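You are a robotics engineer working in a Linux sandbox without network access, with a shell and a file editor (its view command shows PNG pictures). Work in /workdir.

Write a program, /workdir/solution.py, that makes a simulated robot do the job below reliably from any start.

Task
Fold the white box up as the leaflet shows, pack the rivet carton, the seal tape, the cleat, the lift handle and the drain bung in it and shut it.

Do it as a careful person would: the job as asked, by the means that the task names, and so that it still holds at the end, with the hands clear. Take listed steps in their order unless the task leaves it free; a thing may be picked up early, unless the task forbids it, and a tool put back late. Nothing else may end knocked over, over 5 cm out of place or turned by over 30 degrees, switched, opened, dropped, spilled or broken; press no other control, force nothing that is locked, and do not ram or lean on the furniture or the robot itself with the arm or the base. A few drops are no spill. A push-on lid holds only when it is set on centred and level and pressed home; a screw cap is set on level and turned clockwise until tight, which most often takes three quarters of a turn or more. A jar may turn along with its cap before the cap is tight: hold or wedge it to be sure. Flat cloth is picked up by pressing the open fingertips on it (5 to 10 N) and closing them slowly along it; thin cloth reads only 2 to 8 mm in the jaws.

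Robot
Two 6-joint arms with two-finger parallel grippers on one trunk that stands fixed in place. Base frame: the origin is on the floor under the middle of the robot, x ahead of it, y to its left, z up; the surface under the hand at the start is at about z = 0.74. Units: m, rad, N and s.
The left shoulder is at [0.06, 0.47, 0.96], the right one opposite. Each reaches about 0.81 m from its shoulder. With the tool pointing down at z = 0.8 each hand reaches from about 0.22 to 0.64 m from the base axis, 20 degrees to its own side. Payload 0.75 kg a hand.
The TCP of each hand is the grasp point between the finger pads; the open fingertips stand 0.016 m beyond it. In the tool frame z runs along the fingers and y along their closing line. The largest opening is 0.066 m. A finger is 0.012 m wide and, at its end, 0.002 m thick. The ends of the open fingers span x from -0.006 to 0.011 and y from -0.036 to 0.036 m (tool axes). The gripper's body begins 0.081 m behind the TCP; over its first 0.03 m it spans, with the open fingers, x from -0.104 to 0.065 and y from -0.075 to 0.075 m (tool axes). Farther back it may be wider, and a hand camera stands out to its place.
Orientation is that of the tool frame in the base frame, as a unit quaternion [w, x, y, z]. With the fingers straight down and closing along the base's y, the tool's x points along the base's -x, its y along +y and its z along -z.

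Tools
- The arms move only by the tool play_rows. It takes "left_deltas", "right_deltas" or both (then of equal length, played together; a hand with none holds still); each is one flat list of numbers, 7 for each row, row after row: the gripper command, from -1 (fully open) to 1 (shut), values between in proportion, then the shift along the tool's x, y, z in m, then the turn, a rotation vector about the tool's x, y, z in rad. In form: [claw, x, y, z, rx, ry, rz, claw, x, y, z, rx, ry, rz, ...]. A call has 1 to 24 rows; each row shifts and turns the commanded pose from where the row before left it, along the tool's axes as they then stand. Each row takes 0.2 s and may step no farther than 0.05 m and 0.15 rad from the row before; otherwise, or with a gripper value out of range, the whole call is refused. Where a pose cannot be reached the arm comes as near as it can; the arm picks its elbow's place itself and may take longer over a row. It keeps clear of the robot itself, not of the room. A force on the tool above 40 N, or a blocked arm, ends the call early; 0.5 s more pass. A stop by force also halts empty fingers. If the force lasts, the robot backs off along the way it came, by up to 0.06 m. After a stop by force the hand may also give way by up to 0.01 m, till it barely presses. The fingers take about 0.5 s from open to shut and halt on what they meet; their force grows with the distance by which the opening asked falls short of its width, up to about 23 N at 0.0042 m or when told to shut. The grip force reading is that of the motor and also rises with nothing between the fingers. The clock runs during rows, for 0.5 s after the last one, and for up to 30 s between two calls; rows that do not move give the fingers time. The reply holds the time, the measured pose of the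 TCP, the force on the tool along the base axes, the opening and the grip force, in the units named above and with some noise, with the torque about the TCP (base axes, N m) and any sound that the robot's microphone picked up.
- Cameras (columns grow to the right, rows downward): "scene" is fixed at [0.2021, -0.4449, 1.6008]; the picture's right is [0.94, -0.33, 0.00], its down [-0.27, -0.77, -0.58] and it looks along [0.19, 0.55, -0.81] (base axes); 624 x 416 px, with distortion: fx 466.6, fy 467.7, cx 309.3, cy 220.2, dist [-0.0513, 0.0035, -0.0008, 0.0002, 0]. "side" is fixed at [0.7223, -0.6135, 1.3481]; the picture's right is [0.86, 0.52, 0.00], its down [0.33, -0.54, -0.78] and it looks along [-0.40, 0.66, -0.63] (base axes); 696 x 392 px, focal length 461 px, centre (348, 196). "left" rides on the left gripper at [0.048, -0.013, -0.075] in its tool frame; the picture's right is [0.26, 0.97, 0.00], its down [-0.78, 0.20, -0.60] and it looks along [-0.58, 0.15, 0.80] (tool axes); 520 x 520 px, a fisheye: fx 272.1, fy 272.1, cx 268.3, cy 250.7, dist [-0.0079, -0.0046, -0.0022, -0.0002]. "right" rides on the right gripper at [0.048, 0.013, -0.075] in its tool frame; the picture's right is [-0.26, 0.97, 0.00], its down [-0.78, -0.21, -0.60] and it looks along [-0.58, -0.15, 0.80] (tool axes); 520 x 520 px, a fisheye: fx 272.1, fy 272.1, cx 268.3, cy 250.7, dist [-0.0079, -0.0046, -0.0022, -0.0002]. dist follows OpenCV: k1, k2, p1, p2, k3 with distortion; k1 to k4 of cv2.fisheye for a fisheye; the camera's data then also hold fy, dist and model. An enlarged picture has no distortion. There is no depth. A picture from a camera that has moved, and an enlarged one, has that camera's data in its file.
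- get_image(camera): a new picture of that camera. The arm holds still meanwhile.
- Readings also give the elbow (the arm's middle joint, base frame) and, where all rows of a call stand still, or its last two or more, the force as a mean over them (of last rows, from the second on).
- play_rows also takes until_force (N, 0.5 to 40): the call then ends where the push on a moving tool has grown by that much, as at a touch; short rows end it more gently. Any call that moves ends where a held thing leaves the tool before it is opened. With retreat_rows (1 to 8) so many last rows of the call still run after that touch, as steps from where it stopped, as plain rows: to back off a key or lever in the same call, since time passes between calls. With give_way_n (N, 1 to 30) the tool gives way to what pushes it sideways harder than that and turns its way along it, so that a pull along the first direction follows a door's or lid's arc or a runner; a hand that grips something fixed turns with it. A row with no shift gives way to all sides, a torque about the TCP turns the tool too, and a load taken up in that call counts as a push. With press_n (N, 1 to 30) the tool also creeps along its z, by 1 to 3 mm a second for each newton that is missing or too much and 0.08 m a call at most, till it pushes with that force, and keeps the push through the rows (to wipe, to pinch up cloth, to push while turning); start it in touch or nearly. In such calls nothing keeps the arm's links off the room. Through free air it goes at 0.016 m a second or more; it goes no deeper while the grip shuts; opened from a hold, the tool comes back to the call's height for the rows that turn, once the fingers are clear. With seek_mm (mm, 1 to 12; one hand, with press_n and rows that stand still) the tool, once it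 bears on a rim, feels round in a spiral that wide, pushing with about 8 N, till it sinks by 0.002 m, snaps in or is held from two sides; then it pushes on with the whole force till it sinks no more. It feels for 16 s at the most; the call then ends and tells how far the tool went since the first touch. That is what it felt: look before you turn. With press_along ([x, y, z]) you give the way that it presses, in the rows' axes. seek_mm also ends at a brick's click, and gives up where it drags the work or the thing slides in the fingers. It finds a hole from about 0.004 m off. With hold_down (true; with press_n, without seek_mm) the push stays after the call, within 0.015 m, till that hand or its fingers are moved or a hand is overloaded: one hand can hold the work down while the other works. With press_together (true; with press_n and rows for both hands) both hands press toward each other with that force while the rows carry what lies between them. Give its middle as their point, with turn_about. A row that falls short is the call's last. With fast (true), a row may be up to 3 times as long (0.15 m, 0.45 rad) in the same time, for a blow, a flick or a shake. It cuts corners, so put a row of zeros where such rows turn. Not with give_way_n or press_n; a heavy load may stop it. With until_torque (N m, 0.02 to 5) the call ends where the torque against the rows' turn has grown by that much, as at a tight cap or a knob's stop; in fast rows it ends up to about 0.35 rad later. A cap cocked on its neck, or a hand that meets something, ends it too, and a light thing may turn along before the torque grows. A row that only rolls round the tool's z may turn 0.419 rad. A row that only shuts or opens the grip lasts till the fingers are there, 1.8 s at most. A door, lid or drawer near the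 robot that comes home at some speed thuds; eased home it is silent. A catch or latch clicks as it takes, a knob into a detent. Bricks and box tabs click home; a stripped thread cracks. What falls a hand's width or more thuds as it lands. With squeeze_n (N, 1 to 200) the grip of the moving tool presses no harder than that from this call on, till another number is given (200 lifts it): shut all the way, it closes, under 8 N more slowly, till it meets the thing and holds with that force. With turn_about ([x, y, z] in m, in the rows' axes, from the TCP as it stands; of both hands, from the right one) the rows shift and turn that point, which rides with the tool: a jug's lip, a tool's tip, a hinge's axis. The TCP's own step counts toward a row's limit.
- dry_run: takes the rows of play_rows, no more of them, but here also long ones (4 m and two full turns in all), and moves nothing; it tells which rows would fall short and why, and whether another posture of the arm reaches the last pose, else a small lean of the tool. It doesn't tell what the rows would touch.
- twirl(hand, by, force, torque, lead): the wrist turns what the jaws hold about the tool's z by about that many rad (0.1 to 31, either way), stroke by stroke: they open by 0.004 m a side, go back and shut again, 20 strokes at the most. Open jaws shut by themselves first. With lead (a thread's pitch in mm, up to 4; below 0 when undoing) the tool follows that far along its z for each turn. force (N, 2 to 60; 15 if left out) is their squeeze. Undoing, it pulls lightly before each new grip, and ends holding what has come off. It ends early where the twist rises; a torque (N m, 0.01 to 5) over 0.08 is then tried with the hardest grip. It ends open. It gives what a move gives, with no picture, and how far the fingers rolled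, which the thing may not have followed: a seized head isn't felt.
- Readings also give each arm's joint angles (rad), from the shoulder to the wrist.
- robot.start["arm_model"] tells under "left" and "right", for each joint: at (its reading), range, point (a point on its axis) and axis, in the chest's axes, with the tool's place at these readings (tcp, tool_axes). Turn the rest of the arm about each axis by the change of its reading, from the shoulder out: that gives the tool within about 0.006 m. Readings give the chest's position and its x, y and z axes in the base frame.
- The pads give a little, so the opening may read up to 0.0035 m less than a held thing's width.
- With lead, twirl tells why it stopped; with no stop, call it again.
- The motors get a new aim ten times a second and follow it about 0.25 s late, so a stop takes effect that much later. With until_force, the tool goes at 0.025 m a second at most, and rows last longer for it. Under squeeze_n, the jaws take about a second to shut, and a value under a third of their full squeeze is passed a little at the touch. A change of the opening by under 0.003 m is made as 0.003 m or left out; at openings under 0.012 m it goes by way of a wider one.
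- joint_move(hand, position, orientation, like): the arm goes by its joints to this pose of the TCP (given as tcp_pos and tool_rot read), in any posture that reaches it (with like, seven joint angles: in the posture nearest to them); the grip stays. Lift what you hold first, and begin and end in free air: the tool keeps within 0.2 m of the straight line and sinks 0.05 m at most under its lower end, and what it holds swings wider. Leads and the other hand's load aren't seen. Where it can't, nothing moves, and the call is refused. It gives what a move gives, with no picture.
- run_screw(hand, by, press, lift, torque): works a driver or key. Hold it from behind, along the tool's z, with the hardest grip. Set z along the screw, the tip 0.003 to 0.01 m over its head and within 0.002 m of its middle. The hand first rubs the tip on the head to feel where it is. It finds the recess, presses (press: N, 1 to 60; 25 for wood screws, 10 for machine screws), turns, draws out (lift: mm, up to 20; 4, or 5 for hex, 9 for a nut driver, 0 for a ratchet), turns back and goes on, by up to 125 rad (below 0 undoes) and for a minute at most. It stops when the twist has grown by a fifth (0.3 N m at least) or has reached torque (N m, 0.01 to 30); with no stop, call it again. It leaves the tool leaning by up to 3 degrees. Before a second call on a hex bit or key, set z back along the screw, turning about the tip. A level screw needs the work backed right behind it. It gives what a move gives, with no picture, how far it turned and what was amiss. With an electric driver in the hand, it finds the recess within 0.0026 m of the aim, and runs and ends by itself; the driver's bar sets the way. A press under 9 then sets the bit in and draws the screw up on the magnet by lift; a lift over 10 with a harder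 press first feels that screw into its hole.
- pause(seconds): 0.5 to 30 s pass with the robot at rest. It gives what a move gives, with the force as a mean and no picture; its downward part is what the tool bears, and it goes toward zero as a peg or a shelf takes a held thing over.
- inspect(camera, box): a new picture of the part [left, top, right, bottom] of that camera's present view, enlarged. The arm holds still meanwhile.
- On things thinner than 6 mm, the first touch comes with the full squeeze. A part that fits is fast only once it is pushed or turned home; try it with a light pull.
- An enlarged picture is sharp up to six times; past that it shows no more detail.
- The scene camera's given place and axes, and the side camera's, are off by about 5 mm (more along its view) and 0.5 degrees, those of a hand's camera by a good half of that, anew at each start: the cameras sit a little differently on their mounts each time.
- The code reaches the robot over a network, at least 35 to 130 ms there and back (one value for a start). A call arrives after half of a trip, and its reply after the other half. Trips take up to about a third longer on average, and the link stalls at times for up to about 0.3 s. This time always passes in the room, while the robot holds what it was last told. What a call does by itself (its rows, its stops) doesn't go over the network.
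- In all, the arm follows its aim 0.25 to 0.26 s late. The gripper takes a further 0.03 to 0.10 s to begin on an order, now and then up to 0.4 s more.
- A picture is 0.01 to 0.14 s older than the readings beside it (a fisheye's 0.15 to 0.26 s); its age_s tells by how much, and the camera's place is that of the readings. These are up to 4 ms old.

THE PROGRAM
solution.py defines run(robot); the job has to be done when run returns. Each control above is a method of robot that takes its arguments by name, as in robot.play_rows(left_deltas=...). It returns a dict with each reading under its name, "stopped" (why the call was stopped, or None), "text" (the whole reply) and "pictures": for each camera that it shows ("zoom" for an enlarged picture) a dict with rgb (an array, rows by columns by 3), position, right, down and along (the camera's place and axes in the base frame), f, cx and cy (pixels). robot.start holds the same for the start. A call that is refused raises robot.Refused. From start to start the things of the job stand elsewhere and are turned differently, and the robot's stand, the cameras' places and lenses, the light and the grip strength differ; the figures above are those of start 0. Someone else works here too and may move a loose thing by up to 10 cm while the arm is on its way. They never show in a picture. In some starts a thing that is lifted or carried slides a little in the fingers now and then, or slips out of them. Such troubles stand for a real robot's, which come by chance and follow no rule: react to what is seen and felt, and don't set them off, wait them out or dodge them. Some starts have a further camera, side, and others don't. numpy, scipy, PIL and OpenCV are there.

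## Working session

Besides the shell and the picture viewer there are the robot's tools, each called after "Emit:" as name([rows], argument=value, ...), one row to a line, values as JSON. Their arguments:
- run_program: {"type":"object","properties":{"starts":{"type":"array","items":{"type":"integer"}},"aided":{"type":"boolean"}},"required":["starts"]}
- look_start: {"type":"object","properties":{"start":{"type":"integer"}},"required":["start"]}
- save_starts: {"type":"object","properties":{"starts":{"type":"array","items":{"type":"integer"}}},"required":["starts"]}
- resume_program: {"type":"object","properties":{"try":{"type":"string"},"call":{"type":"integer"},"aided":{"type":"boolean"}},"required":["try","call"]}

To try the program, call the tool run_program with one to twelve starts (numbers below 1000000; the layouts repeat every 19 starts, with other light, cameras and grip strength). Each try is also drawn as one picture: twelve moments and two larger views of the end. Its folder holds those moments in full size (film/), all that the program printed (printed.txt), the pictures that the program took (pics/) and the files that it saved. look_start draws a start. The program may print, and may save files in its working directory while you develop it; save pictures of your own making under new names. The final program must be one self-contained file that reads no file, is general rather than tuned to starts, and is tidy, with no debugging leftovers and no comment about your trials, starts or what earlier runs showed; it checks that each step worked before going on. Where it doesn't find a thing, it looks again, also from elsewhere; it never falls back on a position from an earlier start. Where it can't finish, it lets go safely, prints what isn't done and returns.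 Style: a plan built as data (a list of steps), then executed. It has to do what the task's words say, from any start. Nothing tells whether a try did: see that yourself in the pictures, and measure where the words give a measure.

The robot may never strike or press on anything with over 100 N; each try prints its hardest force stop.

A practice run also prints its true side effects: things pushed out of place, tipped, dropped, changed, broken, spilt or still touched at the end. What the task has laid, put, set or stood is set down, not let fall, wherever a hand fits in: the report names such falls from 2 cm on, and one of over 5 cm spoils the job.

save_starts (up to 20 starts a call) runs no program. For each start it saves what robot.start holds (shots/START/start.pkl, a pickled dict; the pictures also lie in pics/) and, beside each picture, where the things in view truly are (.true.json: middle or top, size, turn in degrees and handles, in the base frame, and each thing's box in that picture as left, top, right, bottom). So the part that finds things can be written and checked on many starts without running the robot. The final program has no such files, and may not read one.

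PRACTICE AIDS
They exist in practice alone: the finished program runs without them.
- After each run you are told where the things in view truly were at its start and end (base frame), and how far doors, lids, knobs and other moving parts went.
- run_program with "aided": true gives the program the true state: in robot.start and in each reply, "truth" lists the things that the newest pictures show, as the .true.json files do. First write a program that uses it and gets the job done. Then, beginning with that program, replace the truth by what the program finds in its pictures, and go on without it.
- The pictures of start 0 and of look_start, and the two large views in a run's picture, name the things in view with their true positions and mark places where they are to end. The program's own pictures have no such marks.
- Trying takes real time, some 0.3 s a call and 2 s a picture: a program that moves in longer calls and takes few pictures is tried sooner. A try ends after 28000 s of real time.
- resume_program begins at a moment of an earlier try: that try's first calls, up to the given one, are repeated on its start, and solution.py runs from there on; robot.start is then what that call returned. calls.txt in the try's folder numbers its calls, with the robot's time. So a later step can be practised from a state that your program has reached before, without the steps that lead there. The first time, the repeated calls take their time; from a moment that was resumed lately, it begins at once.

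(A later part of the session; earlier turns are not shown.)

```bash
cd /workdir; cat dev/things.py dev/packing.py; cat dev/tail.py
```

```text
# ---------------------------------------------------------------- the things to pack and how they are seen
WITHIN_REACH = (0.5, -0.1), 0.32


def ramp(x, zero, one):
    return np.clip((x - zero) / (one - zero), 0, 1).astype(np.float32)


def colours(view):
    """How much (0 to 1) each pixel is of each colour, judged against the table's wood."""
    r, g, b = np.log(cv2.GaussianBlur(view.rgb.astype(np.float32), (0, 0), 0.9) + 4).transpose(2, 0, 1)
    brown = (r - g > -0.08) & (r - g < 0.6) & (g - b > 0.12) & (g - b < 0.9) & (g > 3.8)
    if brown.sum() < 500:
        brown = g > 0
    brown &= r - b > np.percentile((r - b)[brown], 85) - 0.25
    red, blue, light = (c - np.median(c[brown]) for c in (r - g, b - g, g))
    cool, weight = blue - red, (brown & (np.abs(blue - red) < 0.2)).astype(np.float32)
    cool -= cv2.GaussianBlur(cool * weight, (0, 0), 16) / (cv2.GaussianBlur(weight, (0, 0), 16) + 0.05)
    return {"wood": ramp(np.abs(cool), 0.2, 0.1) * ramp(np.abs(red), 0.2, 0.12) * ramp(light, -1.1, -0.9),
            "blue": cv2.morphologyEx(ramp(cool, 0.75, 1.0) * ramp(light, -1.4, -1.0), cv2.MORPH_CLOSE, np.ones((13, 13))),
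            "brass": cv2.morphologyEx(ramp(blue, -0.15, -0.45) * ramp(red, 0.45, 0.3), cv2.MORPH_CLOSE, np.ones((7, 7))),
            "red": ramp(red, 0.25, 0.5), "cool": ramp(cool, 0.2, 0.45), "core": ramp(cool, 0.3, 0.15) * ramp(red, 0.45, 0.3),
            "steel": ramp(cool, 0.04, 0.2) * ramp(cool, 0.9, 0.7) * ramp(light, -0.8, -0.45),
            "grey": ramp(cool, 0.06, 0.22) * ramp(cool, 1.1, 0.9) * ramp(light, 0.1, -0.1),
            "dark": ramp(light - 0.8 * np.minimum(cool, 0.5), -0.45, -0.75) * ramp(cool, 1.1, 0.9) * ramp(cool, 0, 0.15)}


def uncovered(view, box):
    """The pixels of a hand camera's picture that neither the lens's rim, the open fingers nor the folded tray cover."""
    mask, mount = np.zeros(view.rgb.shape[:2], np.uint8), view.mount
    cv2.circle(mask, view.c.astype(int), int(0.95 * view.f[0]), 1, -1)
    mask[int(view.c[1] + 0.7 * view.f[1]):] = 0
    for s in (-1, 1):
        corners = view.lens(((FINGER + [0, OPEN / 2, 0]) * [1, s, 1] - mount[:3, 3]) @ mount[:3, :3])
        cv2.fillConvexPoly(mask, cv2.convexHull(corners.astype(np.int32)), 0)
    mask = cv2.erode(mask, np.ones((9, 9)))
    if box and box["front"] > 80:
        tray = frustum((-102, 102, -77, 77, 0), (-102, 102, -77, 77, 50)) @ box.t[:3, :3].T + box.t[:3, 3]
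        ahead = tray[(tray - view.t[:3, 3]) @ view.t[:3, 2] > 0]
        if len(ahead):
            cv2.fillConvexPoly(mask, cv2.convexHull(view.project(ahead).astype(np.int32)), 0)
    return mask.astype(np.float32)


class Overhead:
    """Pictures from the hands, merged as if taken from straight above."""

    def __init__(self, views, box=None):
        self.views = [(v, colours(v), uncovered(v, box)) for v in views]

    def share(self, colour, grid, unseen=0.0):
        """How much of that colour lies at each point; near and steep views count most."""
        seen, total = 0.02 * unseen, 0.02
        for view, shades, clear in self.views:
            ray, px = view.t[:3, 3] - grid, view.project(grid)
            weight = (sample(clear, px) * ray[..., 2] ** 4 / (ray ** 2).sum(-1) ** 3).astype(np.float32)
            seen, total = seen + weight * sample(shades[colour], px), total + weight
        return seen / total


class Thing:
    """A thing to pack. In mm: its size; its parts (colour, height, then x, length and width, or for a round thing
    radius, thickness and side); its grip (x, height, width); its place in the box. Then how hard (N) it may be held."""

    def __init__(self, name, size, parts, grip, slot, squeeze):
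        self.name, self.looks, self.squeeze, self.t = name, [(1.0, parts)], squeeze, None
        self.size, self.grip, self.slot = (np.array(a) / 1000 for a in (size, grip, slot))
        self.symmetry = 1 if self.round else 360 if grip[0] else 180

    def fell(self):
        """From now on it may lie on its side."""
        if self.name in ON_ITS_SIDE:
            parts, grip = ON_ITS_SIDE[self.name]
            self.looks[1:], self.grip = [(0.75, parts)], np.array(grip) / 1000

    @property
    def round(self):
        return self.size[0] == self.size[1]

    @property
    def sure(self):
        """How well it must be seen: much else on the table is grey."""
        return 0.3 if any(part[0] in ("blue", "red") for _, parts in self.looks for part in parts) else 0.5

    def width(self, turn):
        return self.size[0] if turn % 180 == 90 else self.grip[2]

    def grips(self):
        """The ways (turn, lean, skew) to take it, the plainest first. A long thing swings into line in skew jaws."""
        long = self.size[0] > 0.06
        turns = range(0, 360, 15 if self.round else 180 if long else 90)
        ways = itertools.product(turns, range(-56, 57, 8), (-50, -25, 0, 25, 50) if long else [0])
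        return sorted(ways, key=lambda way: abs(way[1]) + 2 * abs(way[2]) + 2000 * self.width(way[0]))

    def align(self, t):
        """Of the turns in which it looks the same, take the one nearest to t; tells whether it lies about there."""
        turns = np.radians(np.arange(0, 360, self.symmetry))
        self.t = max((self.t @ pose((0, 0, 0), rz(a)) for a in turns), key=lambda option: option[:3, 0] @ t[:3, 0])
        return np.linalg.norm(difference(self.t, t) * [1, 1, 1, 0, 0, 0.08]) < 0.01

    def masks(self, parts, yaw, cell):
        """Weights on each of these parts, and on a band round them all."""
        x, y, _ = (table_grid((0, 0), round(0.064 / cell) * cell, cell, 0) @ rz(yaw) * 1000).transpose(2, 0, 1)
        if self.round:
            outs = [np.maximum(np.abs(np.hypot(x, y) - radius) - thick / 2, radius / 2 - x * way[0] - y * way[1])
                    for _, _, radius, thick, way in parts]
        else:
            outs = [np.maximum(np.abs(x - at) - length / 2, np.abs(y) - width / 2) for _, _, at, length, width in parts]
        out = np.min(outs, 0)
        return [m / m.sum() for m in [ramp(o, 1, -1) for o in outs] + [ramp(out, 2, 6) * ramp(out, 14, 9)]]

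    def seek(self, parts, overhead, centre, half, cell, yaws, ruled_out=()):
        """How well (0 to 1) the thing is seen at its likeliest place on the table near centre, and that place."""
        k = round(0.064 / cell)
        grid = table_grid(centre, round(half / cell + k) * cell, cell, TABLE)
        places = grid[k:-k, k:-k]
        possible = np.all([places[..., 0] > 0.22] + [np.linalg.norm(places - p, axis=-1) > 0.04 for p in ruled_out], 0)
        keys = [part[:2] for part in parts]
        layers = {key: overhead.share(key[0], grid + UP * key[1] / 1000) for key in set(keys)}
        table = np.maximum(*(overhead.share("wood", grid + UP * height) for height in (0.002, 0.018)))
        best = (-1, None)
        for yaw in yaws:
            *on, beside = (np.maximum(cv2.matchTemplate(layer, mask, cv2.TM_CCORR), 0)
                           for layer, mask in zip([*map(layers.get, keys), table], self.masks(parts, yaw, cell)))
            _, score, _, (i, j) = cv2.minMaxLoc(np.prod(on, 0) ** (1 / len(on)) * beside ** 1.5 * possible)
            if score > best[0]:
                best = score, places[j, i], yaw
        return best

    def find(self, overhead, centre, half, ruled_out=()):
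        found = []
        for weight, parts in self.looks:
            _, p, yaw = self.seek(parts, overhead, centre, half, 0.002, np.radians(np.arange(0, 360, 6)), ruled_out)
            score, p, yaw = self.seek(parts, overhead, p, 0.006, 0.001, yaw + np.radians(np.arange(-8, 9)))
            found.append((weight * score, pose(p, rz(yaw))))
        return max(found, key=first)


THINGS = [
    ("rivet carton", (56, 38, 20), [("blue", 11, 0, 60, 41), ("cool", 11, -15, 30, 41), ("cool", 11, 15, 30, 41),
                                    ("cool", 1, 0, 54, 37), ("cool", 20, 0, 54, 37)], (0, 12, 38), (29, 0), 7),
    ("seal tape", (50, 50, 19), [(*part, way) for part in (("grey", 14, 19, 12), ("core", 19, 0, 18))
                                 for way in ((1, 0), (0, 1), (-1, 0), (0, -1))], (0, 12, 50), (-24, -23), 12),
    ("cleat", (86, 18, 19), [("dark", 14, x, 28, 12) for x in (-29, 0, 29)], (0, 15, 12), (-63, 0), 20),
    ("lift handle", (94, 22, 22), [("steel", 18, x, 24, 7) for x in (-24, 0, 24)] + [("steel", 2, x, 13, 21) for x in (-40, 40)],
     (0, 18, 8), (67, 0), 20),
    ("drain bung", (54, 38, 20), [("red", 10, -14, 24, 20), ("brass", 9, 23, 7, 36), ("brass", 9, 10, 20, 5)],
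     (-10, 10, 20), (-21, 38), 15),
]
# Parts and grip after a fall. The cleat is then taken by one leg, as a fingertip would jam between the two.
ON_ITS_SIDE = {"cleat": ([("dark", 9, x, 28, 12) for x in (-29, 0, 29)], (11, 9, 15)),
               "lift handle": ([("steel", 6, x, 16, 5) for x in (-24, -8, 8, 24)], (0, 4, 8))}


# ---------------------------------------------------------------- planning how a thing gets into the box
class Packer:
    """Finds a hand, a grip and a place to set a thing down: in the box, or first at a handier spot on the table."""

    def __init__(self, rig, box, thing):
        self.rig, self.box, self.thing, self.balls = rig, box, thing, box_balls(box, 0.015)
        self.ways = [(hand, grip) for grip in thing.grips() for hand in HANDS[::-1]]

    def room(self, hand, grip, t):
        """The spare room of a hand at the thing, if that lay at t, and on its way up from there."""
        rig, goal = self.rig, grasp(self.thing, t, *grip)
        q, above = (rig.joints_for(hand, g) for g in (goal, goal.but(UP * CARRY)))
        room = min(joint_room(q), joint_room(above))
        if room < -0.004 or np.abs(above - q).max() > 3:
            return room - 1
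        if in_tray(self.box, t):
            gap = goal.gap - 0.01
            return min(rig.room(**{hand: goal}), tray_room(self.box, rig.cal.tool(hand, q), gap, body(hand, q, gap)))
        return min(room, rig.room(**{hand: goal}), apart(body(hand, q, goal.gap), self.balls) - 0.012)

    def takes(self, ways, t):
        """These ways to take the thing at t with their room, the best first."""
        return sorted(((min(self.room(*way, t), 0.003), way) for way in ways), key=first, reverse=True)

    def spots(self):
        """Free places on the table, the nearest first."""
        spots = table_grid((0.45, -0.05), 0.2, 0.025, TABLE).reshape(-1, 3)
        for p in sorted(spots, key=lambda p: np.linalg.norm(p - self.thing.t[:3, 3])):
            ball = np.array([[*p, self.thing.size[0] / 2 + 0.012]])
            if p[0] > 0.29 and min(self.rig.ground.room(ball), apart(ball, self.balls)) > 0 and not in_tray(self.box, pose(p, DOWN)):
                yield from (pose(p, rz(yaw)) for yaw in np.radians(np.arange(0, 360, 30)))

    def to_spot(self, takes, fits):
        """One of the best takes and the nearest spot that fits, if there are such."""
        takes = [way for room, way in takes if room > max(takes[0][0] - 0.002, -0.02)]
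        for t in self.spots() if takes else ():
            way = next(((hand, grip) for hand, grip in takes if self.room(hand, grip[:2], t) > 0), None)
            if way and fits(t):
                return *way, t
        return None

    def aside(self, place):
        """A move out of the way of the box at another place."""
        move = self.to_spot(self.takes(self.ways, self.thing.t), lambda t: off_box(place, self.thing, t) > 0.04)
        require(move, f"no hand can move the {self.thing.name} aside")
        return move

    def plan(self):
        """A move into the box, or else one that makes that easier."""
        thing = self.thing
        puts = {(hand, grip): max(((self.room(hand, grip, t), t) for t in slots(self.box, thing, grip[0])), key=first)
                for hand, grip in self.ways if grip[2] == 0 and thing.width(grip[0]) == thing.grip[2]}
        most = max(map(first, puts.values()))
        require(most > -0.004, f"no hand can set the {thing.name} into the box")
        roomy, possible = ([way for way in puts if puts[way][0] > least] for least in (min(most - 0.001, 0), -0.004))
        direct, tight, takes = (self.takes(ways, thing.t) for ways in (roomy, possible, self.ways))
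        if direct[0][0] < min(takes[0][0] - 0.004, 0):
            move = self.to_spot(takes[:6], lambda t: any(self.room(*onward, t) > 0.005 for onward in roomy))
            if move:
                return move
        for room, way in (direct[0], tight[0]):
            if room > -0.02:
                return *way, puts[way][1]
        require(takes[0][0] < 0, f"no hand that can take the {thing.name} can pass it on")
        return self.fetch()

    def fetch(self):
        """A grip on the near end of a far thing, and a place to draw it to."""
        thing, options = self.thing, []
        for (hand, (turn, tilt, _)), skew, share in itertools.product(self.ways, (-28, -14, 0, 14, 28), (0.05, 0.3, 0.5)):
            if abs(tilt) >= 32 and (not skew or thing.width(turn) < 0.04):
                grip = turn, tilt, skew, share * min(thing.width(turn + 90), 0.04 if thing.round else 0.06)
                goal = grasp(thing, thing.t, *grip)
                room, roll = self.rig.rooms(**{hand: goal}), abs(self.rig.joints_for(hand, goal)[5])
                room = min(room[hand + " joints"] + 0.008, room[hand + " table"] + 0.003, room[hand + " deck"],
                           0.2 * room[hand + " things"] + 0.007, 0.06 * (2.9 - roll), 0.006)
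                options.append((room - 0.002 * share - 0.00003 * abs(skew), hand, grip))
        room, hand, grip = max(options)
        require(room > -0.002, f"no hand can get at the {thing.name}")
        ends = [thing.t[:3, 3] - 0.06 * level(bearing(hand, thing.t[:3, 3]) + aside) for aside in (0, -20, 20, -40, 40)]
        end = max(ends, key=lambda p: min(self.rig.ground.room(np.array([[*p, thing.size[0] / 2]])), 0))
        return hand, grip, pose(end, thing.t[:3, :3])
ATTEMPTS = 5


def carry_out(job, step, args, creases):
    """Do a step; after trouble stand back, see how the box lies and try again. Gives the last trouble, if it never worked."""
    trouble = None
    for attempt in range(ATTEMPTS):
        job.attempt = attempt
        try:
            if attempt:
                job.stand_back()
                if job.box:
                    job.find_box(creases)
            step(job, *args)
            return None
        except (Trouble, job.rig.robot.Refused, ValueError) as error:
            trouble = error
    return trouble


def run(robot):
    job = Job(robot)
    for k, (what, *how) in enumerate(PLAN):
        trouble = carry_out(job, *how)
        if trouble:
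            with contextlib.suppress(Trouble, robot.Refused):
                job.stand_back()
            print(f"Could not {what}: {trouble}.")
            print("Not done:", "; ".join(entry[0] for entry in PLAN[k:]))
            return
        print("Done:", what + (f" (attempt {job.attempt + 1})" if job.attempt else ""))
```

```bash
cd /workdir; cat dev/rig.py; cat dev/devtools.py
```

```text
# ---------------------------------------------------------------- moving the soft arms
TIP = pose([0.003, 0.0, 0.016], np.eye(3))
FRICTION = np.array([0.005, 0.0125, 0.007, 0.0015, 0.001, 0.0045])
COMPLIANCE = 1 / np.array([250.0, 265.0, 227.0, 40.0, 40.0, 20.0])
OPEN = 0.066


def sag(hand, q):
    """How far the arm's own weight pulls each joint from its aim."""
    t, p, a = chain(hand, q)
    upper, fore, along, across = (np.cross(v, -UP) @ a.T for v in (p[2] - p[1], p[3] - p[2], t[:3, 2], t[:3, 0]))
    outer = fore + 0.06 * along
    return np.array([0, 42.6 * upper[1] + 38.1 * outer[1], 26.6 * outer[2], 11.6 * along[3] - 2.1 * across[3],
                     8.8 * along[4] - 0.9 * across[4], 0]) / 1000


def aim(z, y=None, x=None):
    """Tool axes with the fingers along z and the closing line (or the camera's side) towards y (or x)."""
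    z = unit(z)
    x = unit(np.cross(y, z)) if x is None else unit(x - z * (z @ x))
    return np.column_stack([x, np.cross(z, x), z])


class Goal:
    """Where the fingertips are to be, how far open, and with what force they push on the work."""

    def __init__(self, p, r, gap=None, push=(0, 0, 0)):
        self.p, self.r, self.gap, self.push = np.array(p, float), np.array(r), gap, np.array(push, float)

    def but(self, by=(0, 0, 0), **new):
        return Goal(**{"p": self.p + by, "r": self.r, "gap": self.gap, "push": self.push, **new})

    def towards(self, other, s):
        return Goal(self.p + s * (other.p - self.p), self.r @ rotm(s * rotv(self.r.T @ other.r)),
                    self.gap + s * (other.gap - self.gap), self.push + s * (other.push - self.push))


class Trouble(Exception):
    """A step did not work."""


def require(condition, otherwise):
    if not condition:
        raise Trouble(otherwise)


class Rig:
    """The robot with its calibration: takes true fingertip goals, gives true poses and pictures."""

    def __init__(self, robot):
        self.robot, self.reply = robot, robot.start
        self.cal, self.ground = Calibration(robot.start), Ground()
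        self.lenses = {name: Camera(pic) for name, pic in robot.start["pictures"].items()}
        self.aims, self.goal, self.slide = {}, {}, {}
        self.clicks, self.lost_at = 0, None
        self.trim = {h: np.zeros(3) for h in HANDS}
        for h in HANDS:
            q = self.joints(h)
            self.aims[h], self.goal[h], self.slide[h] = fk(h, q - sag(h, q)), self.here(h), np.zeros(6)
            if np.linalg.norm(rotv(DOWN @ self.aims[h][:3, :3])) < 0.03:
                self.aims[h][:3, :3] = DOWN

    def joints(self, hand):
        return ik(hand, read_pose(self.reply, hand))

    def tip(self, hand):
        return self.cal.tool(hand, self.joints(hand)) @ TIP

    def gap(self, hand):
        return self.reply[hand + "_grip_width"]

    def here(self, hand):
        t = self.tip(hand)
        return Goal(t[:3, 3], t[:3, :3], self.goal[hand].gap if hand in self.goal else self.gap(hand))

    def miss(self, hand):
        return self.goal[hand].p - self.tip(hand)[:3, 3]

    def joints_for(self, hand, goal):
        return self.cal.joints(hand, pose(goal.p, goal.r) @ inv(TIP))

    def rooms(self, **goals):
        arms = {h: (self.joints_for(h, g), OPEN if g.gap is None else g.gap) for h, g in goals.items()}
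        out = rooms(self.ground, arms)
        for h, goal in goals.items():
            if out[h + " joints"] < -0.015:
                out[h + " joints"] -= np.linalg.norm((self.cal.tool(h, arms[h][0]) @ TIP)[:3, 3] - goal.p)
        return out

    def room(self, **paths):
        """The least spare room while the hands go through these goals together."""
        paths = {h: p if isinstance(p, list) else [p] for h, p in paths.items()}
        for h, path in paths.items():
            if np.abs(np.diff([self.joints_for(h, g) for g in path], axis=0)).max(initial=0) > 3:
                return -0.05
        return min(min(self.rooms(**{h: p[min(k, len(p) - 1)] for h, p in paths.items()}).values())
                   for k in range(max(map(len, paths.values()))))

    def row(self, hand, goal, last_q):
        """One row towards a goal, allowing for the joints' sag, friction and give."""
        q = self.joints_for(hand, goal.but(self.trim[hand]))
        self.slide[hand] = np.clip(self.slide[hand] + (q - last_q) / 0.003, -1, 1)
        load = COMPLIANCE * (goal.push @ jacobian(hand, q)[:3])
        step = inv(self.aims[hand]) @ fk(hand, q - sag(hand, q) + FRICTION * self.slide[hand] + load)
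        shift, turn = step[:3, 3], rotv(step[:3, :3])
        shift, turn = shift / max(1, np.linalg.norm(shift) / 0.049), turn / max(1, np.linalg.norm(turn) / 0.149)
        self.aims[hand] = self.aims[hand] @ pose(shift, rotm(turn))
        return [float(np.clip(1 - 2 * goal.gap / OPEN, -1, 1)), *shift.tolist(), *turn.tolist()], q

    def move(self, speed=0.1, rest=0, trims=None, squeeze=200, **paths):
        """Lead the hands through their goals together."""
        todo = self.stations({h: p if isinstance(p, list) else [p] for h, p in paths.items()}, speed)
        todo += todo[-1:] * rest
        q = {h: self.joints_for(h, self.goal[h].but(self.trim[h])) for h in paths}
        for h in paths:
            angles = np.array([q[h]] + [self.joints_for(h, station[h]) for station in todo])
            if np.abs(np.diff(angles, axis=0)).max() > 2:
                raise Trouble(f"the {h} wrist cannot turn that far")
        self.guard(todo)
        self.trim.update(trims or {})
        while todo:
            rows, done = {h + "_deltas": [] for h in paths}, min(len(todo), 24)
            for station, h in itertools.product(todo[:done], paths):
                row, q[h] = self.row(h, station[h], q[h])
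                rows[h + "_deltas"] += row
            self.reply = self.robot.play_rows(squeeze_n=squeeze, **rows)
            self.clicks += self.reply["text"].count("click")
            stop = self.reply["stopped"] or "out of reach" in self.reply["text"] and "a hand could not reach"
            if stop:
                self.aims = {h: fk(h, self.joints(h) - sag(h, self.joints(h))) for h in HANDS}
                self.goal.update({h: self.here(h) for h in paths})
                if "left the tool" not in stop:
                    raise Trouble(stop)
                self.lost_at = self.goal[next(iter(paths))].p
                done = int(re.search(r"row (\d+)|$", stop).group(1) or done)
            self.goal.update(todo[done - 1])
            todo = todo[done:]

    def past_deck(self, hand, goal):
        """The goal, moved ahead as far as it takes to clear the robot's deck."""
        return goal.but([max(-self.rooms(**{hand: goal})[hand + " deck"], 0), 0, 0])

    def way(self, hand, a, b):
        """Goals from a to b along which the joints turn evenly, and the height changes evenly."""
        qa, qb = self.joints_for(hand, a), self.joints_for(hand, b)
        n = 1 + int(max(np.linalg.norm(b.p - a.p) / 0.033, np.linalg.norm((qb - qa)[3:]) / 0.12))
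        tips = [self.cal.tool(hand, qa + (qb - qa) * k / n) @ TIP for k in range(1, n)]
        return [Goal([*t[:2, 3], z], t[:3, :3], b.gap) for t, z in zip(tips, np.linspace(a.p[2], b.p[2], n + 1)[1:])] + [b]

    def detour(self, hand, a, b):
        """The way for a hand with a load, bowed towards the robot till both clear what stands on the table."""
        way, load = self.way(hand, a, b), np.array([[*rz(k * np.pi / 6) @ [0.06, 0, -0.015], 0] for k in range(12)])

        def bowed(by):
            return [self.past_deck(hand, g.but([-by * np.sin(np.pi * k / len(way)), 0, 0])) for k, g in enumerate(way[:-1], 1)]

        def cost(by):
            return 0.02 * by - sum(min(0, self.room(**{hand: g}), self.ground.room(load + [*g.p, 0])) for g in bowed(by))

        return bowed(min(np.linspace(0, 0.5, 8) * np.linalg.norm(b.p - a.p), key=cost)) + [b]

    def travel(self, hand, goal, clear, below=0.0, squeeze=200):
        """Go up, over what is in the way (the balls clear, by below more) and down to a goal in free air."""
        start, other = self.goal[hand].but(push=(0, 0, 0)), OTHER[hand]
        best = (-1, None)
        for height in TABLE + below + np.array([0.05, 0.09, 0.13, 0.18, 0.24]):
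            a, b = (self.past_deck(hand, g.but(UP * max(height - g.p[2], 0))) for g in (start, goal))
            way = self.way(hand, a, b)
            room = min(self.room(**{hand: way[::2], other: self.goal[other]}), min(
                min(apart(body(hand, self.joints_for(hand, g), OPEN), clear) - 0.025, g.p[2] - TABLE - 0.03) - below
                for g in way[::2]))
            if room > best[0] + 0.002:
                best = room, [a] + way + [goal]
            if room > 0.004:
                break
        self.move(speed=0.2, rest=1, squeeze=squeeze, **{hand: best[1]})
        self.learn_trim(hand)

    def settle(self, hand, within=0.001, axes=(1, 1, 1), tries=4, squeeze=200):
        """Trim the aim till the free fingertips are at their goal."""
        for _ in range(tries):
            miss = self.miss(hand) * axes
            if np.linalg.norm(miss) < within:
                return
            self.move(trims={hand: np.clip(self.trim[hand] + 0.7 * miss, -0.02, 0.02)}, squeeze=squeeze,
                      **{hand: self.goal[hand]})

    def learn_trim(self, hand):
        self.trim[hand] = self.trim[hand] + 0.4 * self.miss(hand)

    def learn_fingers(self, hand):
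        """The fingertips rest on a surface of known height: that tells how long the fingers truly are."""
        if self.reply[hand + "_ft_force"][2] > 5:
            self.cal.fingers[hand][2, 3] += np.clip(self.miss(hand)[2], -0.004, 0.002) / self.goal[hand].r[2, 2]

    def creep(self, hand, goals):
        """Go through goals in a row, trimming the aim at each, while the joints keep sliding one way."""
        for k, goal in enumerate(goals):
            self.move(speed=0.03, trims={hand: self.trim[hand] + 0.5 * (k > 0) * self.miss(hand)}, **{hand: goal})

    def look(self, name, at=None, radius=None):
        """A calibrated picture, enlarged to a ball round a point if one is given."""
        q, lens = self.joints(name) if name in HANDS else None, self.lenses[name]
        t = self.cal.camera(name, q, lens.t)
        if at is None:
            pic = self.robot.get_image(camera=name)["pictures"][name]
        else:
            size = np.array(lens.rgb.shape[1::-1])
            u = np.clip(lens.lens((at - t[:3, 3]) @ t[:3, :3]), 10, size - 10)
            k = lens.f[0] * radius / np.linalg.norm(at - t[:3, 3])
            part = np.r_[np.maximum(u - k, 0), np.minimum(u + k, size)]
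            pic = self.robot.inspect(camera=name, box=[int(v) for v in part])["pictures"]["zoom"]
        return self.place(View(pic, name, q))

    def place(self, view):
        view.t, view.mount = self.cal.camera(view.name, view.q, self.lenses[view.name].t), self.cal.mount.get(view.name)
        return view

    def roomiest(self, options, enough=0.005):
        """The first of the options (paths by hand) that has room enough, else the one with most."""
        best = (-1, None)
        for paths in options:
            best = max(best, (self.room(**paths), paths), key=first)
            if best[0] > enough:
                break
        return best[1]

    def wait(self, seconds):
        for _ in range(int(np.ceil(seconds / 30))):
            self.reply = self.robot.pause(seconds=max(float(seconds / np.ceil(seconds / 30)), 0.5))

    def stations(self, paths, speed):
        """The hands' goals row by row; a hand whose list is shorter waits at its last."""
        out = [{h: self.goal[h] for h in paths}]
        for k in range(max(map(len, paths.values()))):
            ends = {h: path[min(k, len(path) - 1)] for h, path in paths.items()}
            legs = {h: (out[-1][h], g.but(gap=out[-1][h].gap if g.gap is None else g.gap)) for h, g in ends.items()}
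            n = int(np.ceil(max(max(np.linalg.norm(b.p - a.p) / (0.2 * speed), np.linalg.norm(b.push - a.push) / 6,
                                    np.linalg.norm(rotv(a.r.T @ b.r)) / 0.13, 1) for a, b in legs.values())))
            out += [{h: a.towards(b, j / n) for h, (a, b) in legs.items()} for j in range(1, n + 1)]
        return out[1:]

    def guard(self, stations):
        """Refuse a move that would lead into the table, the deck or the other arm."""
        now = self.rooms(**self.goal)
        for station in stations[::-2]:
            for kind, room in self.rooms(**self.goal | station).items():
                if room < min(TOUCHING.get(kind.split()[-1], -1), now[kind] - 0.002):
                    raise Trouble(f"no room ({kind})")


# ==== development harness (not part of the final program)
import pickle, base64, zlib, time, traceback
np.set_printoptions(precision=1, suppress=True, linewidth=200)
import builtins
_out = open('out.txt', 'w')
def print(*a, **k): builtins.print(*a, **k, file=_out, flush=True)
class Spy:
    def __init__(s, robot): s._r, s.start, s.Refused, s.n, s.log, s.rig = robot, robot.start, robot.Refused, 0, [], None
    def __getattr__(s, name):
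        def call(**kw):
            r = getattr(s._r, name)(**kw); s.n += 1
            if name == 'play_rows':
                g = s.rig
                s.log.append(dict(kind='move', n=s.n, hands=[h for h in HANDS if h + '_deltas' in kw], r={k: v for k, v in r.items() if k not in ('pictures', 'truth')},
                    aims={h: g.aims[h].copy() for h in HANDS}, slide=dict(g.slide), trim=dict(g.trim), goal={h: dict(vars(g.goal[h])) for h in HANDS}))
                odd = [l for l in r['text'].split('\n') if not l.startswith(('time', 'left_', 'right_', 'chest', 'left joints', 'right joints', 'stops so far'))]
                if odd or r['stopped']: print('  !! call', s.n, odd, r['stopped'])
            s.truth = r.get('truth')
            return r
        return call
_look = Rig.look
def look_logged(self, name, at=None, radius=None):
    v = _look(self, name, at, radius)
    v.n = self.robot.n; cv2.imwrite(f'p{v.n:03d}_{name}.jpg', v.rgb[:, :, ::-1], [1, 97])
    self.robot.log.append(dict(kind='pic', n=self.robot.n, name=name, q=v.q, t=v.t.copy(), given=v.given, f=v.f, c=v.c, model=v.model, dist=v.dist, truth=self.robot.truth,
        tips={h: self.tip(h) for h in HANDS}, gaps={h: self.gap(h) for h in HANDS}, box=(JOB.box.t.copy(), JOB.box.angles.copy()) if getattr(JOB, 'box', None) else None))
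    return v
Rig.look = look_logged
JOB = None
def truth_line(est=False, loose=()):
    out = []
    for t in JOB.rig.robot.truth or []:
        if t['name'] == 'white box':
            c = np.array(t['centre']); b = JOB.box
            out.insert(0, f"off{((c - b.t[:3, 3]) @ rz(b.yaw) * 1000).round().astype(int)[:2]}{t['yaw'] - np.degrees(b.yaw):.0f}" + (f" tilt {t['tilt']}" if t['tilt'] else ''))
        elif 'now' in t and t['name'][10:] in TRUE_NAME:
            n = TRUE_NAME[t['name'][10:]]; wrong = est and abs(JOB.box[n] - t['now']) > 4
            if abs(t['now'] - LAST.get(n, 0)) > (1.2 if n in LID and LAST.get('lid', 0) > 50 else 3) or wrong or n in loose: out.append(f"{short(n)}={t['now']:.0f}" + (f"({JOB.box[n]:.0f})" if wrong else '')); LAST[n] = t['now']
    return ' '.join(out[:1] + sorted(out[1:]))
def snap(tag):
    spy = JOB.rig.robot; JOB.rig.robot = None
    for l in JOB.rig.lenses.values(): l.rgb = np.zeros_like(l.rgb)
    def plain(o):
        if isinstance(o, dict): return {k: plain(v) for k, v in o.items()}
        if isinstance(o, (list, tuple)): return type(o)(plain(v) for v in o)
        if isinstance(o, View): return None
        if type(o).__name__ in globals() and hasattr(o, '__dict__'): return {'__cls': type(o).__name__, **plain(vars(o))}
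        return o
    open(f'snap_{spy.n}.pkl', 'wb').write(zlib.compress(pickle.dumps((spy.n, plain(JOB))))); JOB.rig.robot = spy
    print(f'== snap {spy.n} {tag} t={JOB.rig.reply["time"]}')
def unplain(o):
    if isinstance(o, dict):
        d = {k: unplain(v) for k, v in o.items()}
        if '__cls' in d:
            x = object.__new__(globals()[d.pop('__cls')]); x.__dict__.update(d); return x
        return d
    if isinstance(o, (list, tuple)): return type(o)(unplain(v) for v in o)
    return o
def run(robot):
    global JOB
    spy = Spy(robot)
    if STATE:
        spy.n, d = pickle.loads(zlib.decompress(base64.b64decode(STATE))); JOB = unplain(d); JOB.rig.robot = spy
        for n, t in JOB.things.items():
            if not hasattr(t, 'looks'): JOB.things[n] = Thing(*next(a for a in THINGS if a[0] == n)); JOB.things[n].t = t.t
    else: JOB = Job(spy)
    spy.rig = JOB.rig
    try: experiment(JOB)
    except Exception: print(*[l for l in traceback.format_exc().split("\n") if "~~" not in l and "^^" not in l][-8:], sep="\n")
    pickle.dump(spy.log, open('log.pkl', 'wb')); snap('end')
def show(tag, *hands):
    rig = JOB.rig
    print(rig.robot.n, tag, *[f"| {h[0]} {JOB.local(h)} e{(rig.tip(h)[:3,3]-rig.goal[h].p)@rz(JOB.box.yaw)*1000} F{np.array(rig.reply.get(h+'_mean force',rig.reply[h+'_ft_force']))@rz(JOB.box.yaw)} g{rig.gap(h)*1000:.1f}" for h in hands or HANDS])
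def peek(u=0, v=0, r=0.2, cams=('scene',), w=20):
    for c in cams: JOB.rig.look(c, JOB.box.t[:3, 3] + rz(JOB.box.yaw) @ [u, v, w] / 1000, r) if r else JOB.rig.look(c)
    print('    pic', JOB.rig.robot.n, truth_line())
def true_angle(name):
    for t in JOB.rig.robot.truth or []:
        if t['name'] == 'white box ' + name: return t['now']
    return -1
TRUE_NAME = {'front wall': 'front', 'wall top': 'top', 'inner wall': 'inner', 'back wall': 'back', 'lid': 'lid', 'lid flap': 'flap'}
for a_, b_ in (('left', 'near'), ('right', 'far')):
    TRUE_NAME.update({a_ + ' side': b_, a_ + ' front ear': b_ + ' front ear', a_ + ' back ear': b_ + ' back ear', a_ + ' lid wing': b_ + ' wing'})
def short(n): return ''.join(w[0] for w in n.split()) if ' ' in n else n
LAST = {}
_move = Rig.move
def move_checked(self, speed=0.1, rest=0, trims=None, squeeze=200, **paths):
    P = {h: paths.get(h, self.goal[h]) for h in HANDS}; P = {h: p if isinstance(p, list) else [p] for h, p in P.items()}; worst = (0,)
    for k in range(max(map(len, P.values()))):
        for n, v in self.rooms(**{h: p[min(k, len(p) - 1)] for h, p in P.items()}).items():
            if n.split()[0] in paths or n.startswith('the'): worst = min(worst, (round(v * 1000), n, k))
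    if worst[0] < 0: print('  ?? call', self.robot.n + 1, worst, where())
    return _move(self, speed, rest, trims, squeeze, **paths)
Rig.move = move_checked

def where(): return '>'.join(f.name for f in traceback.extract_stack() if hasattr(Job, f.name))

def why(**paths):
    paths = {h: p if isinstance(p, list) else [p] for h, p in paths.items()}
    return '%d %s@%d' % min((round(v * 1000), n, k) for k in range(max(map(len, paths.values()))) for n, v in JOB.rig.rooms(**{h: p[min(k, len(p) - 1)] for h, p in paths.items()}).items())

def compare(box, views, matched, sought, loose):
    T = [t for e in JOB.rig.robot.log[-len(views):] for t in e.get('truth') or []]
    JOB.rig.robot.truth = list({t['name']: t for t in T}.values()); old, JOB.box = JOB.box, box
    JOB.rig.robot.log[-1]['watch'] = (len(views), loose)
    print('    seen', JOB.rig.robot.n, f'{matched.sum()}/{sought.sum()}', *[f'{short(n)}~{JOB.box[n]:.0f}' for n in loose or ()], truth_line(True, loose or ())); JOB.box = old


def note_thing(thing, score, t):
    T = [x for e in JOB.rig.robot.log for x in e.get('truth') or [] if x['name'] == thing.name][-1:]
    print('    thing', JOB.rig.robot.n, thing.name, f'{score:.2f}', *[f"off{((x['centre'][:2] - t[:2, 3]) * 1000).round().astype(int)}{(x['yaw'] - np.degrees(np.arctan2(t[1, 0], t[0, 0])) + 90) % 180 - 90:.0f} tilt {x['tilt']}" for x in T])


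def note_place(stay, best, paths):
    print('    place', round(stay * 1000), '>', round(best[0] * 1000), (best[1] * [1000, 1000, 57.3]).round(), [why(**p) for p in paths(JOB.box.put(*best[1]))])
```

```bash
cd /workdir; python3 dev/mont.py 3 520 runs/168_start442/pics/471_right.png runs/168_start442/pics/481_right.png runs/168_start442/pics/480_zoom.png runs/168_start442/pics/482_zoom.png runs/168_start442/pics/498_zoom.png runs/168_start442/pics/499_right.png; grep -n "" runs/168_start442/calls.txt | sed -n 410,450p | cut -c1-220
```

```text
410:410 769.4 s play_rows
411:411 772.8 s play_rows
412:412 774.2 s play_rows
413:413 777.2 s play_rows
414:414 777.4 s inspect
415:415 777.5 s get_image
416:416 777.6 s inspect
417:417 779.1 s play_rows
418:418 779.9 s play_rows
419:419 782.3 s play_rows
420:420 783.1 s play_rows
421:421 785.5 s play_rows
422:422 790.2 s play_rows
423:423 790.3 s get_image
424:424 792.1 s play_rows
425:425 792.9 s play_rows
426:426 793.7 s play_rows
427:427 794.9 s play_rows
428:428 798.1 s play_rows
429:429 799.6 s play_rows
430:430 805.0 s play_rows
431:431 806.0 s play_rows
432:432 806.1 s inspect
433:433 806.2 s get_image
434:434 806.4 s inspect
435:435 807.8 s play_rows
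436:436 808.7 s play_rows
437:437 809.5 s play_rows
438:438 811.9 s play_rows
439:439 814.4 s play_rows
440:440 818.5 s play_rows
441:441 818.5 s get_image
442:442 820.1 s play_rows
443:443 821.0 s play_rows
444:444 822.2 s play_rows
445:445 825.0 s play_rows
446:446 826.4 s play_rows
447:447 831.9 s play_rows
448:448 833.3 s play_rows
449:449 833.4 s inspect
450:450 833.5 s get_image
```

View /workdir/pics/a.png

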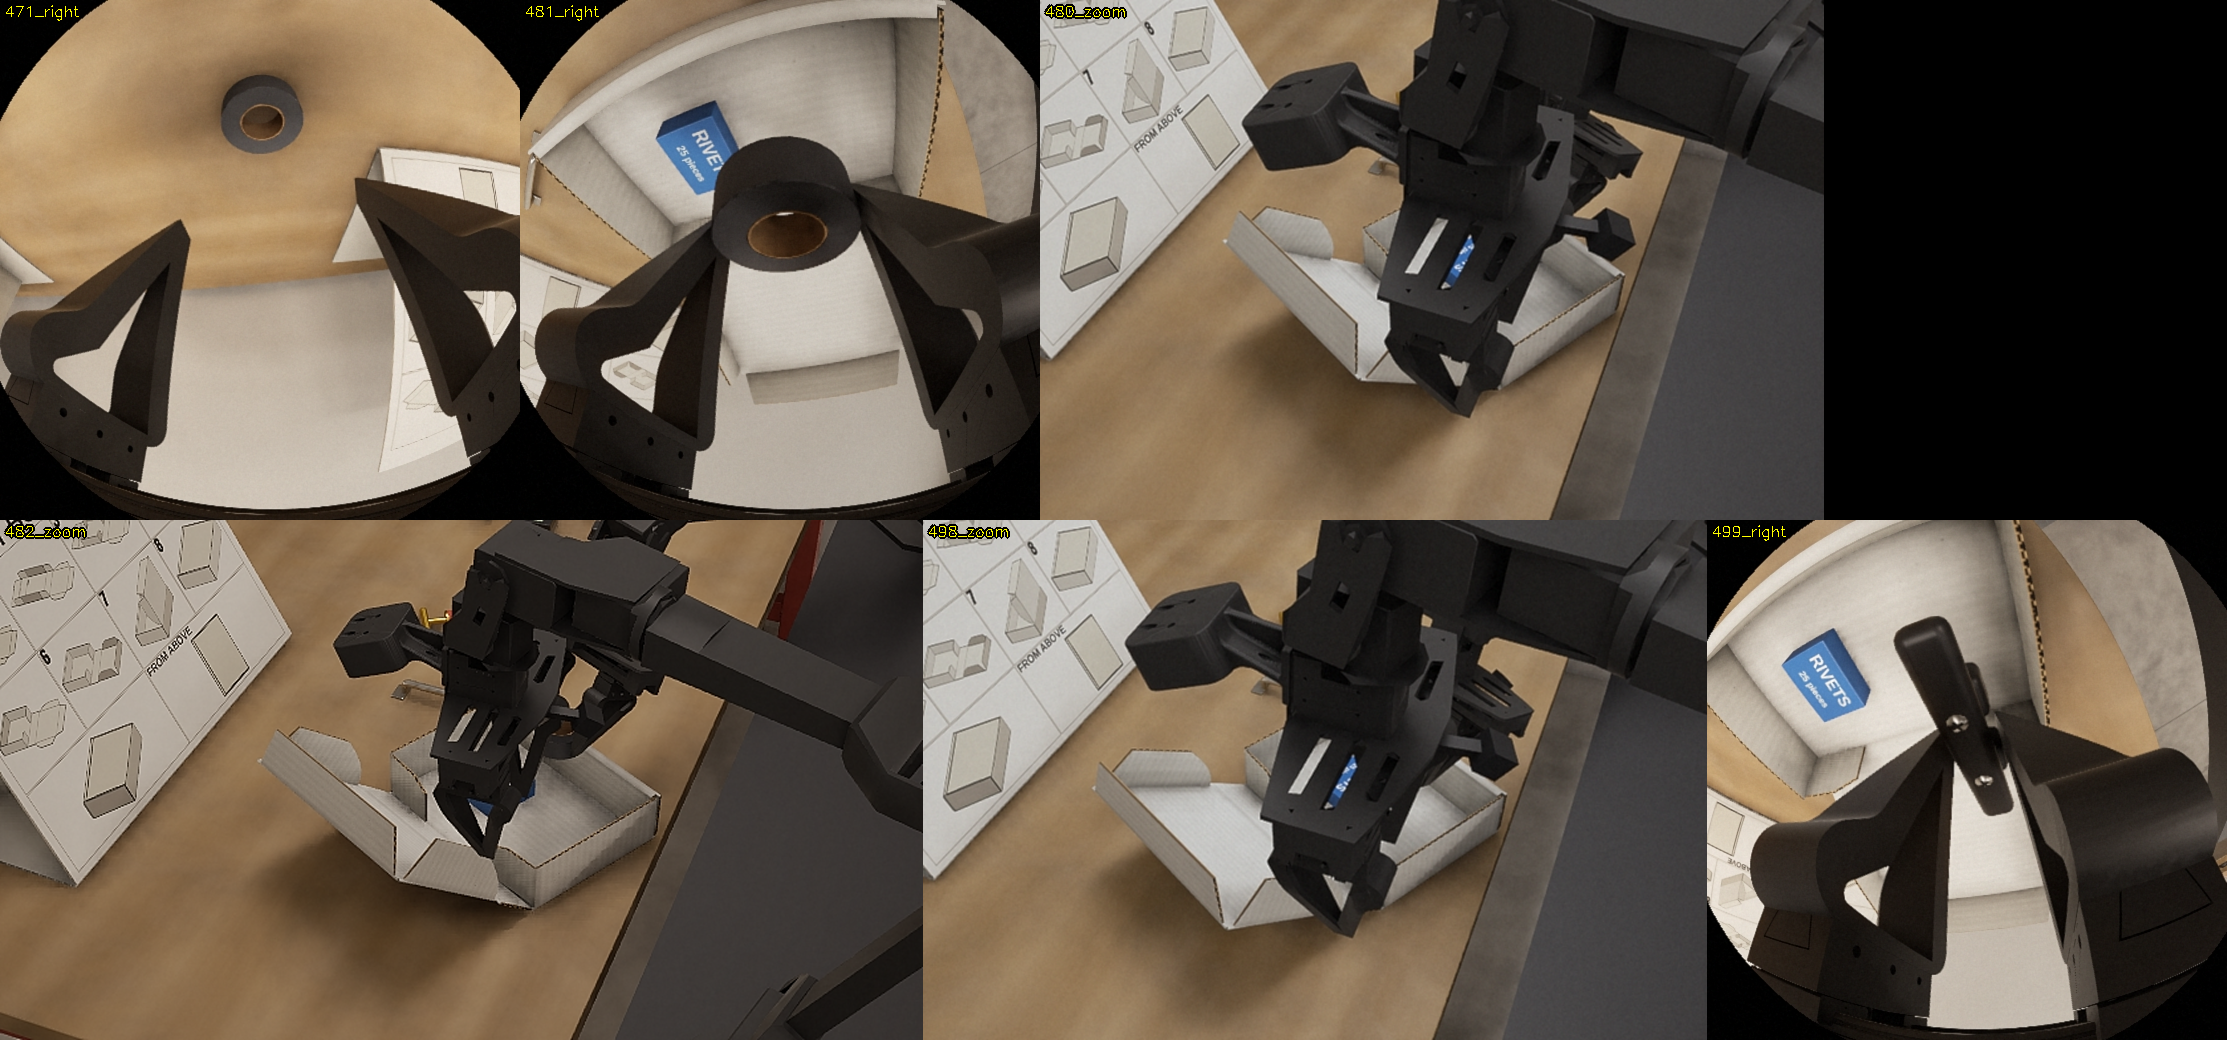

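```bash
cd /workdir; ls runs/168_start442 runs/168_start442/film; python3 dev/mont.py 3 700 runs/168_start442/pics/489_right.png runs/168_start442/pics/482_zoom.png runs/168_start442/pics/500_zoom.png; python3 - <<'E'
import json
for n in ('471_right','481_right','489_right','499_right'):
    d=json.load(open(f'/workdir/runs/168_start442/pics/{n}.json')); print(n,{k:d[k] for k in d if k in('position','along','right','down')})
E
grep -n "def grasp" -A32 dev/moves.py; grep -n "CARRY" dev/moves.py
```

```text
runs/168_start442:
calls.txt
film
film.png
pics
printed.txt
solution.py

runs/168_start442/film:
00_0s.png
01_41s.png
02_69s.png
03_120s.png
04_177s.png
05_250s.png
06_314s.png
07_436s.png
08_603s.png
09_790s.png
10_876s.png
11_989s.png
471_right {'position': [0.5514, -0.191, 0.9013], 'right': [-0.0119, 0.9979, 0.0625], 'down': [0.4374, -0.051, 0.8978], 'along': [0.8992, 0.038, -0.4359]}
481_right {'position': [0.2762, 0.0149, 0.8922], 'right': [-0.7702, 0.6353, 0.0576], 'down': [0.3266, 0.3151, 0.8911], 'along': [0.5479, 0.705, -0.4502]}
489_right {'position': [0.4323, -0.3233, 0.9038], 'right': [-0.359, 0.9333, 0.0086], 'down': [0.5363, 0.1988, 0.8203], 'along': [0.7639, 0.299, -0.5719]}
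499_right {'position': [0.2561, 0.068, 0.9014], 'right': [-0.7499, 0.6611, 0.023], 'down': [0.3868, 0.41, 0.826], 'along': [0.5366, 0.6283, -0.5632]}
219:def grasp(thing, t, turn, tilt, skew=0, short=0):
220-    """The open jaws round a thing that lies at t; they are turned on it, lean along their faces and stop short of its middle."""
221-    r = rz(np.radians(turn + skew)) @ ry(np.radians(tilt)) @ DOWN
222-    lowest = min(0.003, thing.grip[1] / 3)
223-    goal = Goal(UP * lowest, r, min(thing.width(turn) + 0.018 + 0.0007 * abs(skew), OPEN))
224-    depth = min((thing.grip[1] - resting(goal, 0).p[2]) / -r[2, 2], 0.012)
225-    spot = [thing.grip[0], 0, thing.grip[1]] + depth * r[:, 2] + short * np.sign(tilt) * level(turn)
226-    return goal.but(p=t[:3, :3] @ spot + t[:3, 3], r=t[:3, :3] @ r)
227-
228-
229-def before_grasp(thing, t, turn, tilt, *rest):
230-    """A place above that grasp from which the hand's camera sees all of the thing, and steeply."""
231-    goal = backed(grasp(thing, t, turn, max(tilt, -40), *rest), 0.05, OPEN)
232-    return goal.but(UP * np.interp(tilt, [-40, -20], [0.075, 0.04]))
233-
234-
235-def slots(box, thing, turn):
236-    """The two ways round in which a thing lies at its place in the box."""
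237-    yaw = -np.radians(turn) * thing.round
238-    return [box.t @ pose([*thing.slot, BOARD], rz(yaw + s * np.pi / 2)) for s in (-1, 1)]
239-
240-
241-def in_tray(box, t, margin=0.0):
242-    return (np.abs((inv(box.t) @ t)[:2, 3]) - margin < [0.1, 0.073]).all()
243-
244-
245-def off_box(box, thing, t):
246-    """How far a thing that lies at t is from the box."""
247-    return off_block(box_balls(box, 0.015), t, 0, thing.size * [0.5, 0.5, 1])
248-
249-
250-def lid_raise(box):
251-    """From behind the open lid till the back wall stands and the lid begins to fold."""
5:CARRY = 0.085
```

View /workdir/pics/a.png

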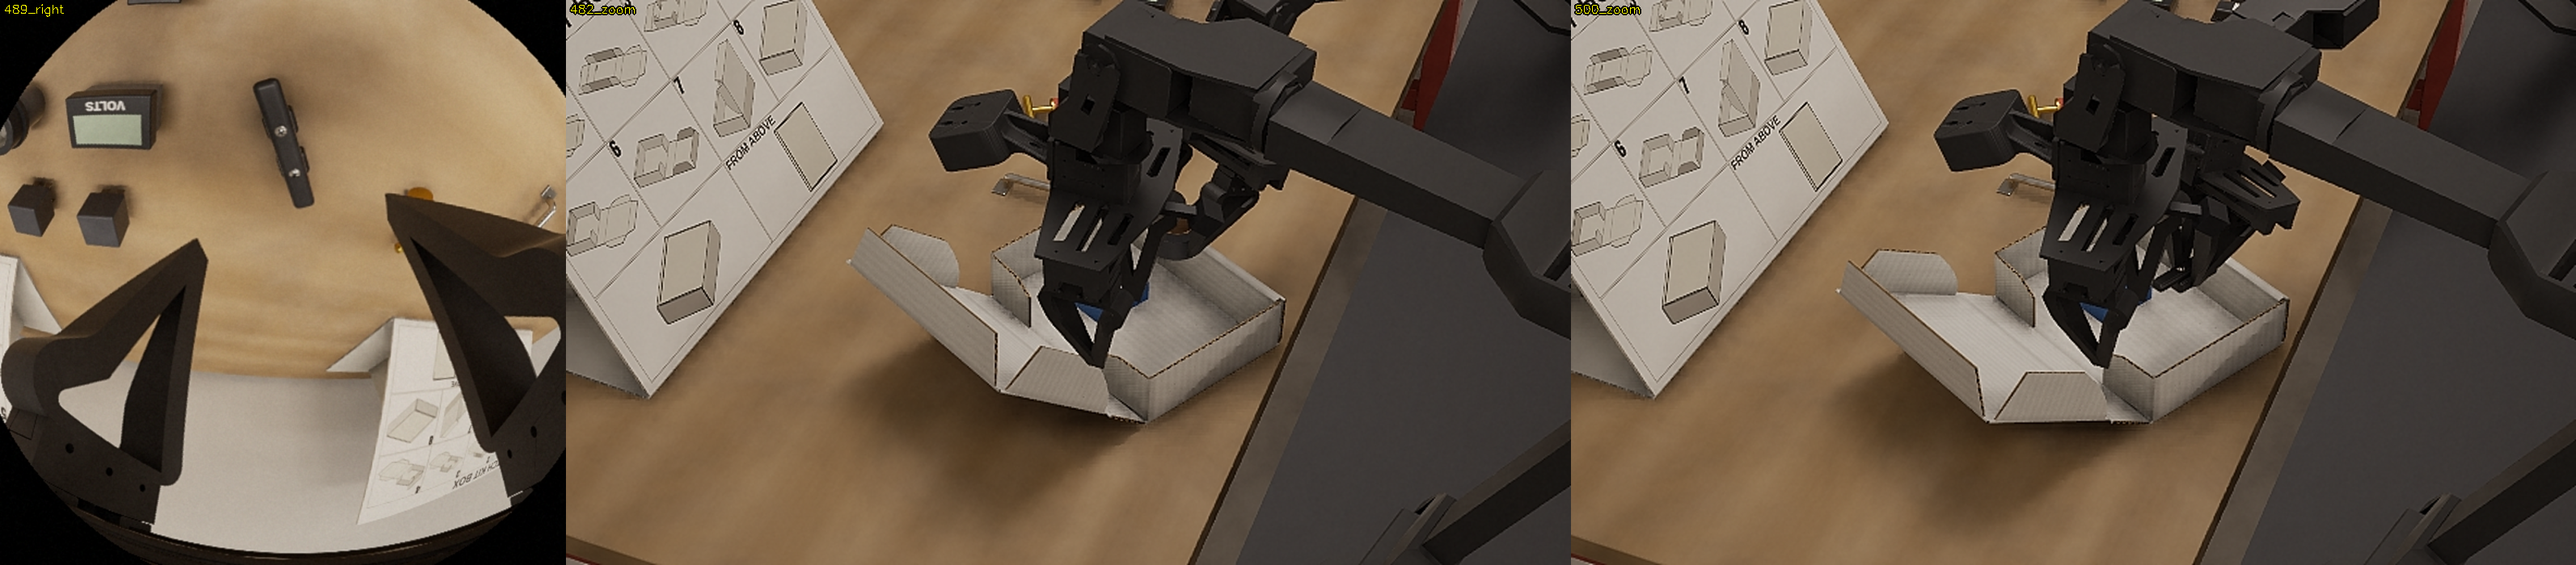

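```bash
cd /workdir; cmp solution.py /tmp/solution_168.py; cat > solution.py <<'E'
import numpy as np
from scipy.spatial.transform import Rotation as R
def tell(tag, r):
    print(tag, r['time'], r['right_tcp_pos'], r['right_ft_force'], r['right_grip_width'], r.get('stopped'))
    for t in r.get('truth') or []:
        if t['name'] in ('seal tape', 'white box'): print('   ', t['name'], t['centre'], t['yaw'], t['tilt'])
def look(robot, tag, cams=('right',)):
    for c in cams:
        r = robot.get_image(camera=c)
        for t in r.get('truth') or []:
            if t['name'] in ('seal tape', 'white box'): print('   ', tag, c, t['name'], t['centre'], t['yaw'], t['tilt'])
def run(robot):
    s = robot.start
    print(s['text'] if 'text' in s else s.keys())
    look(robot, 'down', ('right', 'side', 'scene'))
    g = 1 - 2 * min(s['right_grip_width'] + 0.007, 0.066) / 0.066
    r = robot.play_rows(right_deltas=[g, 0, 0, 0, 0, 0, 0] * 4, squeeze_n=200); tell('open', r)
    look(robot, 'open')
    w, x, y, z = s['right_tool_rot']; up = R.from_quat([x, y, z, w]).as_matrix().T @ [0, 0, 0.017]
    for k in range(5):
        r = robot.play_rows(right_deltas=[g, *map(float, up), 0, 0, 0]); tell('up', r)
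        look(robot, 'up')
E
```

```text
(no output)
```

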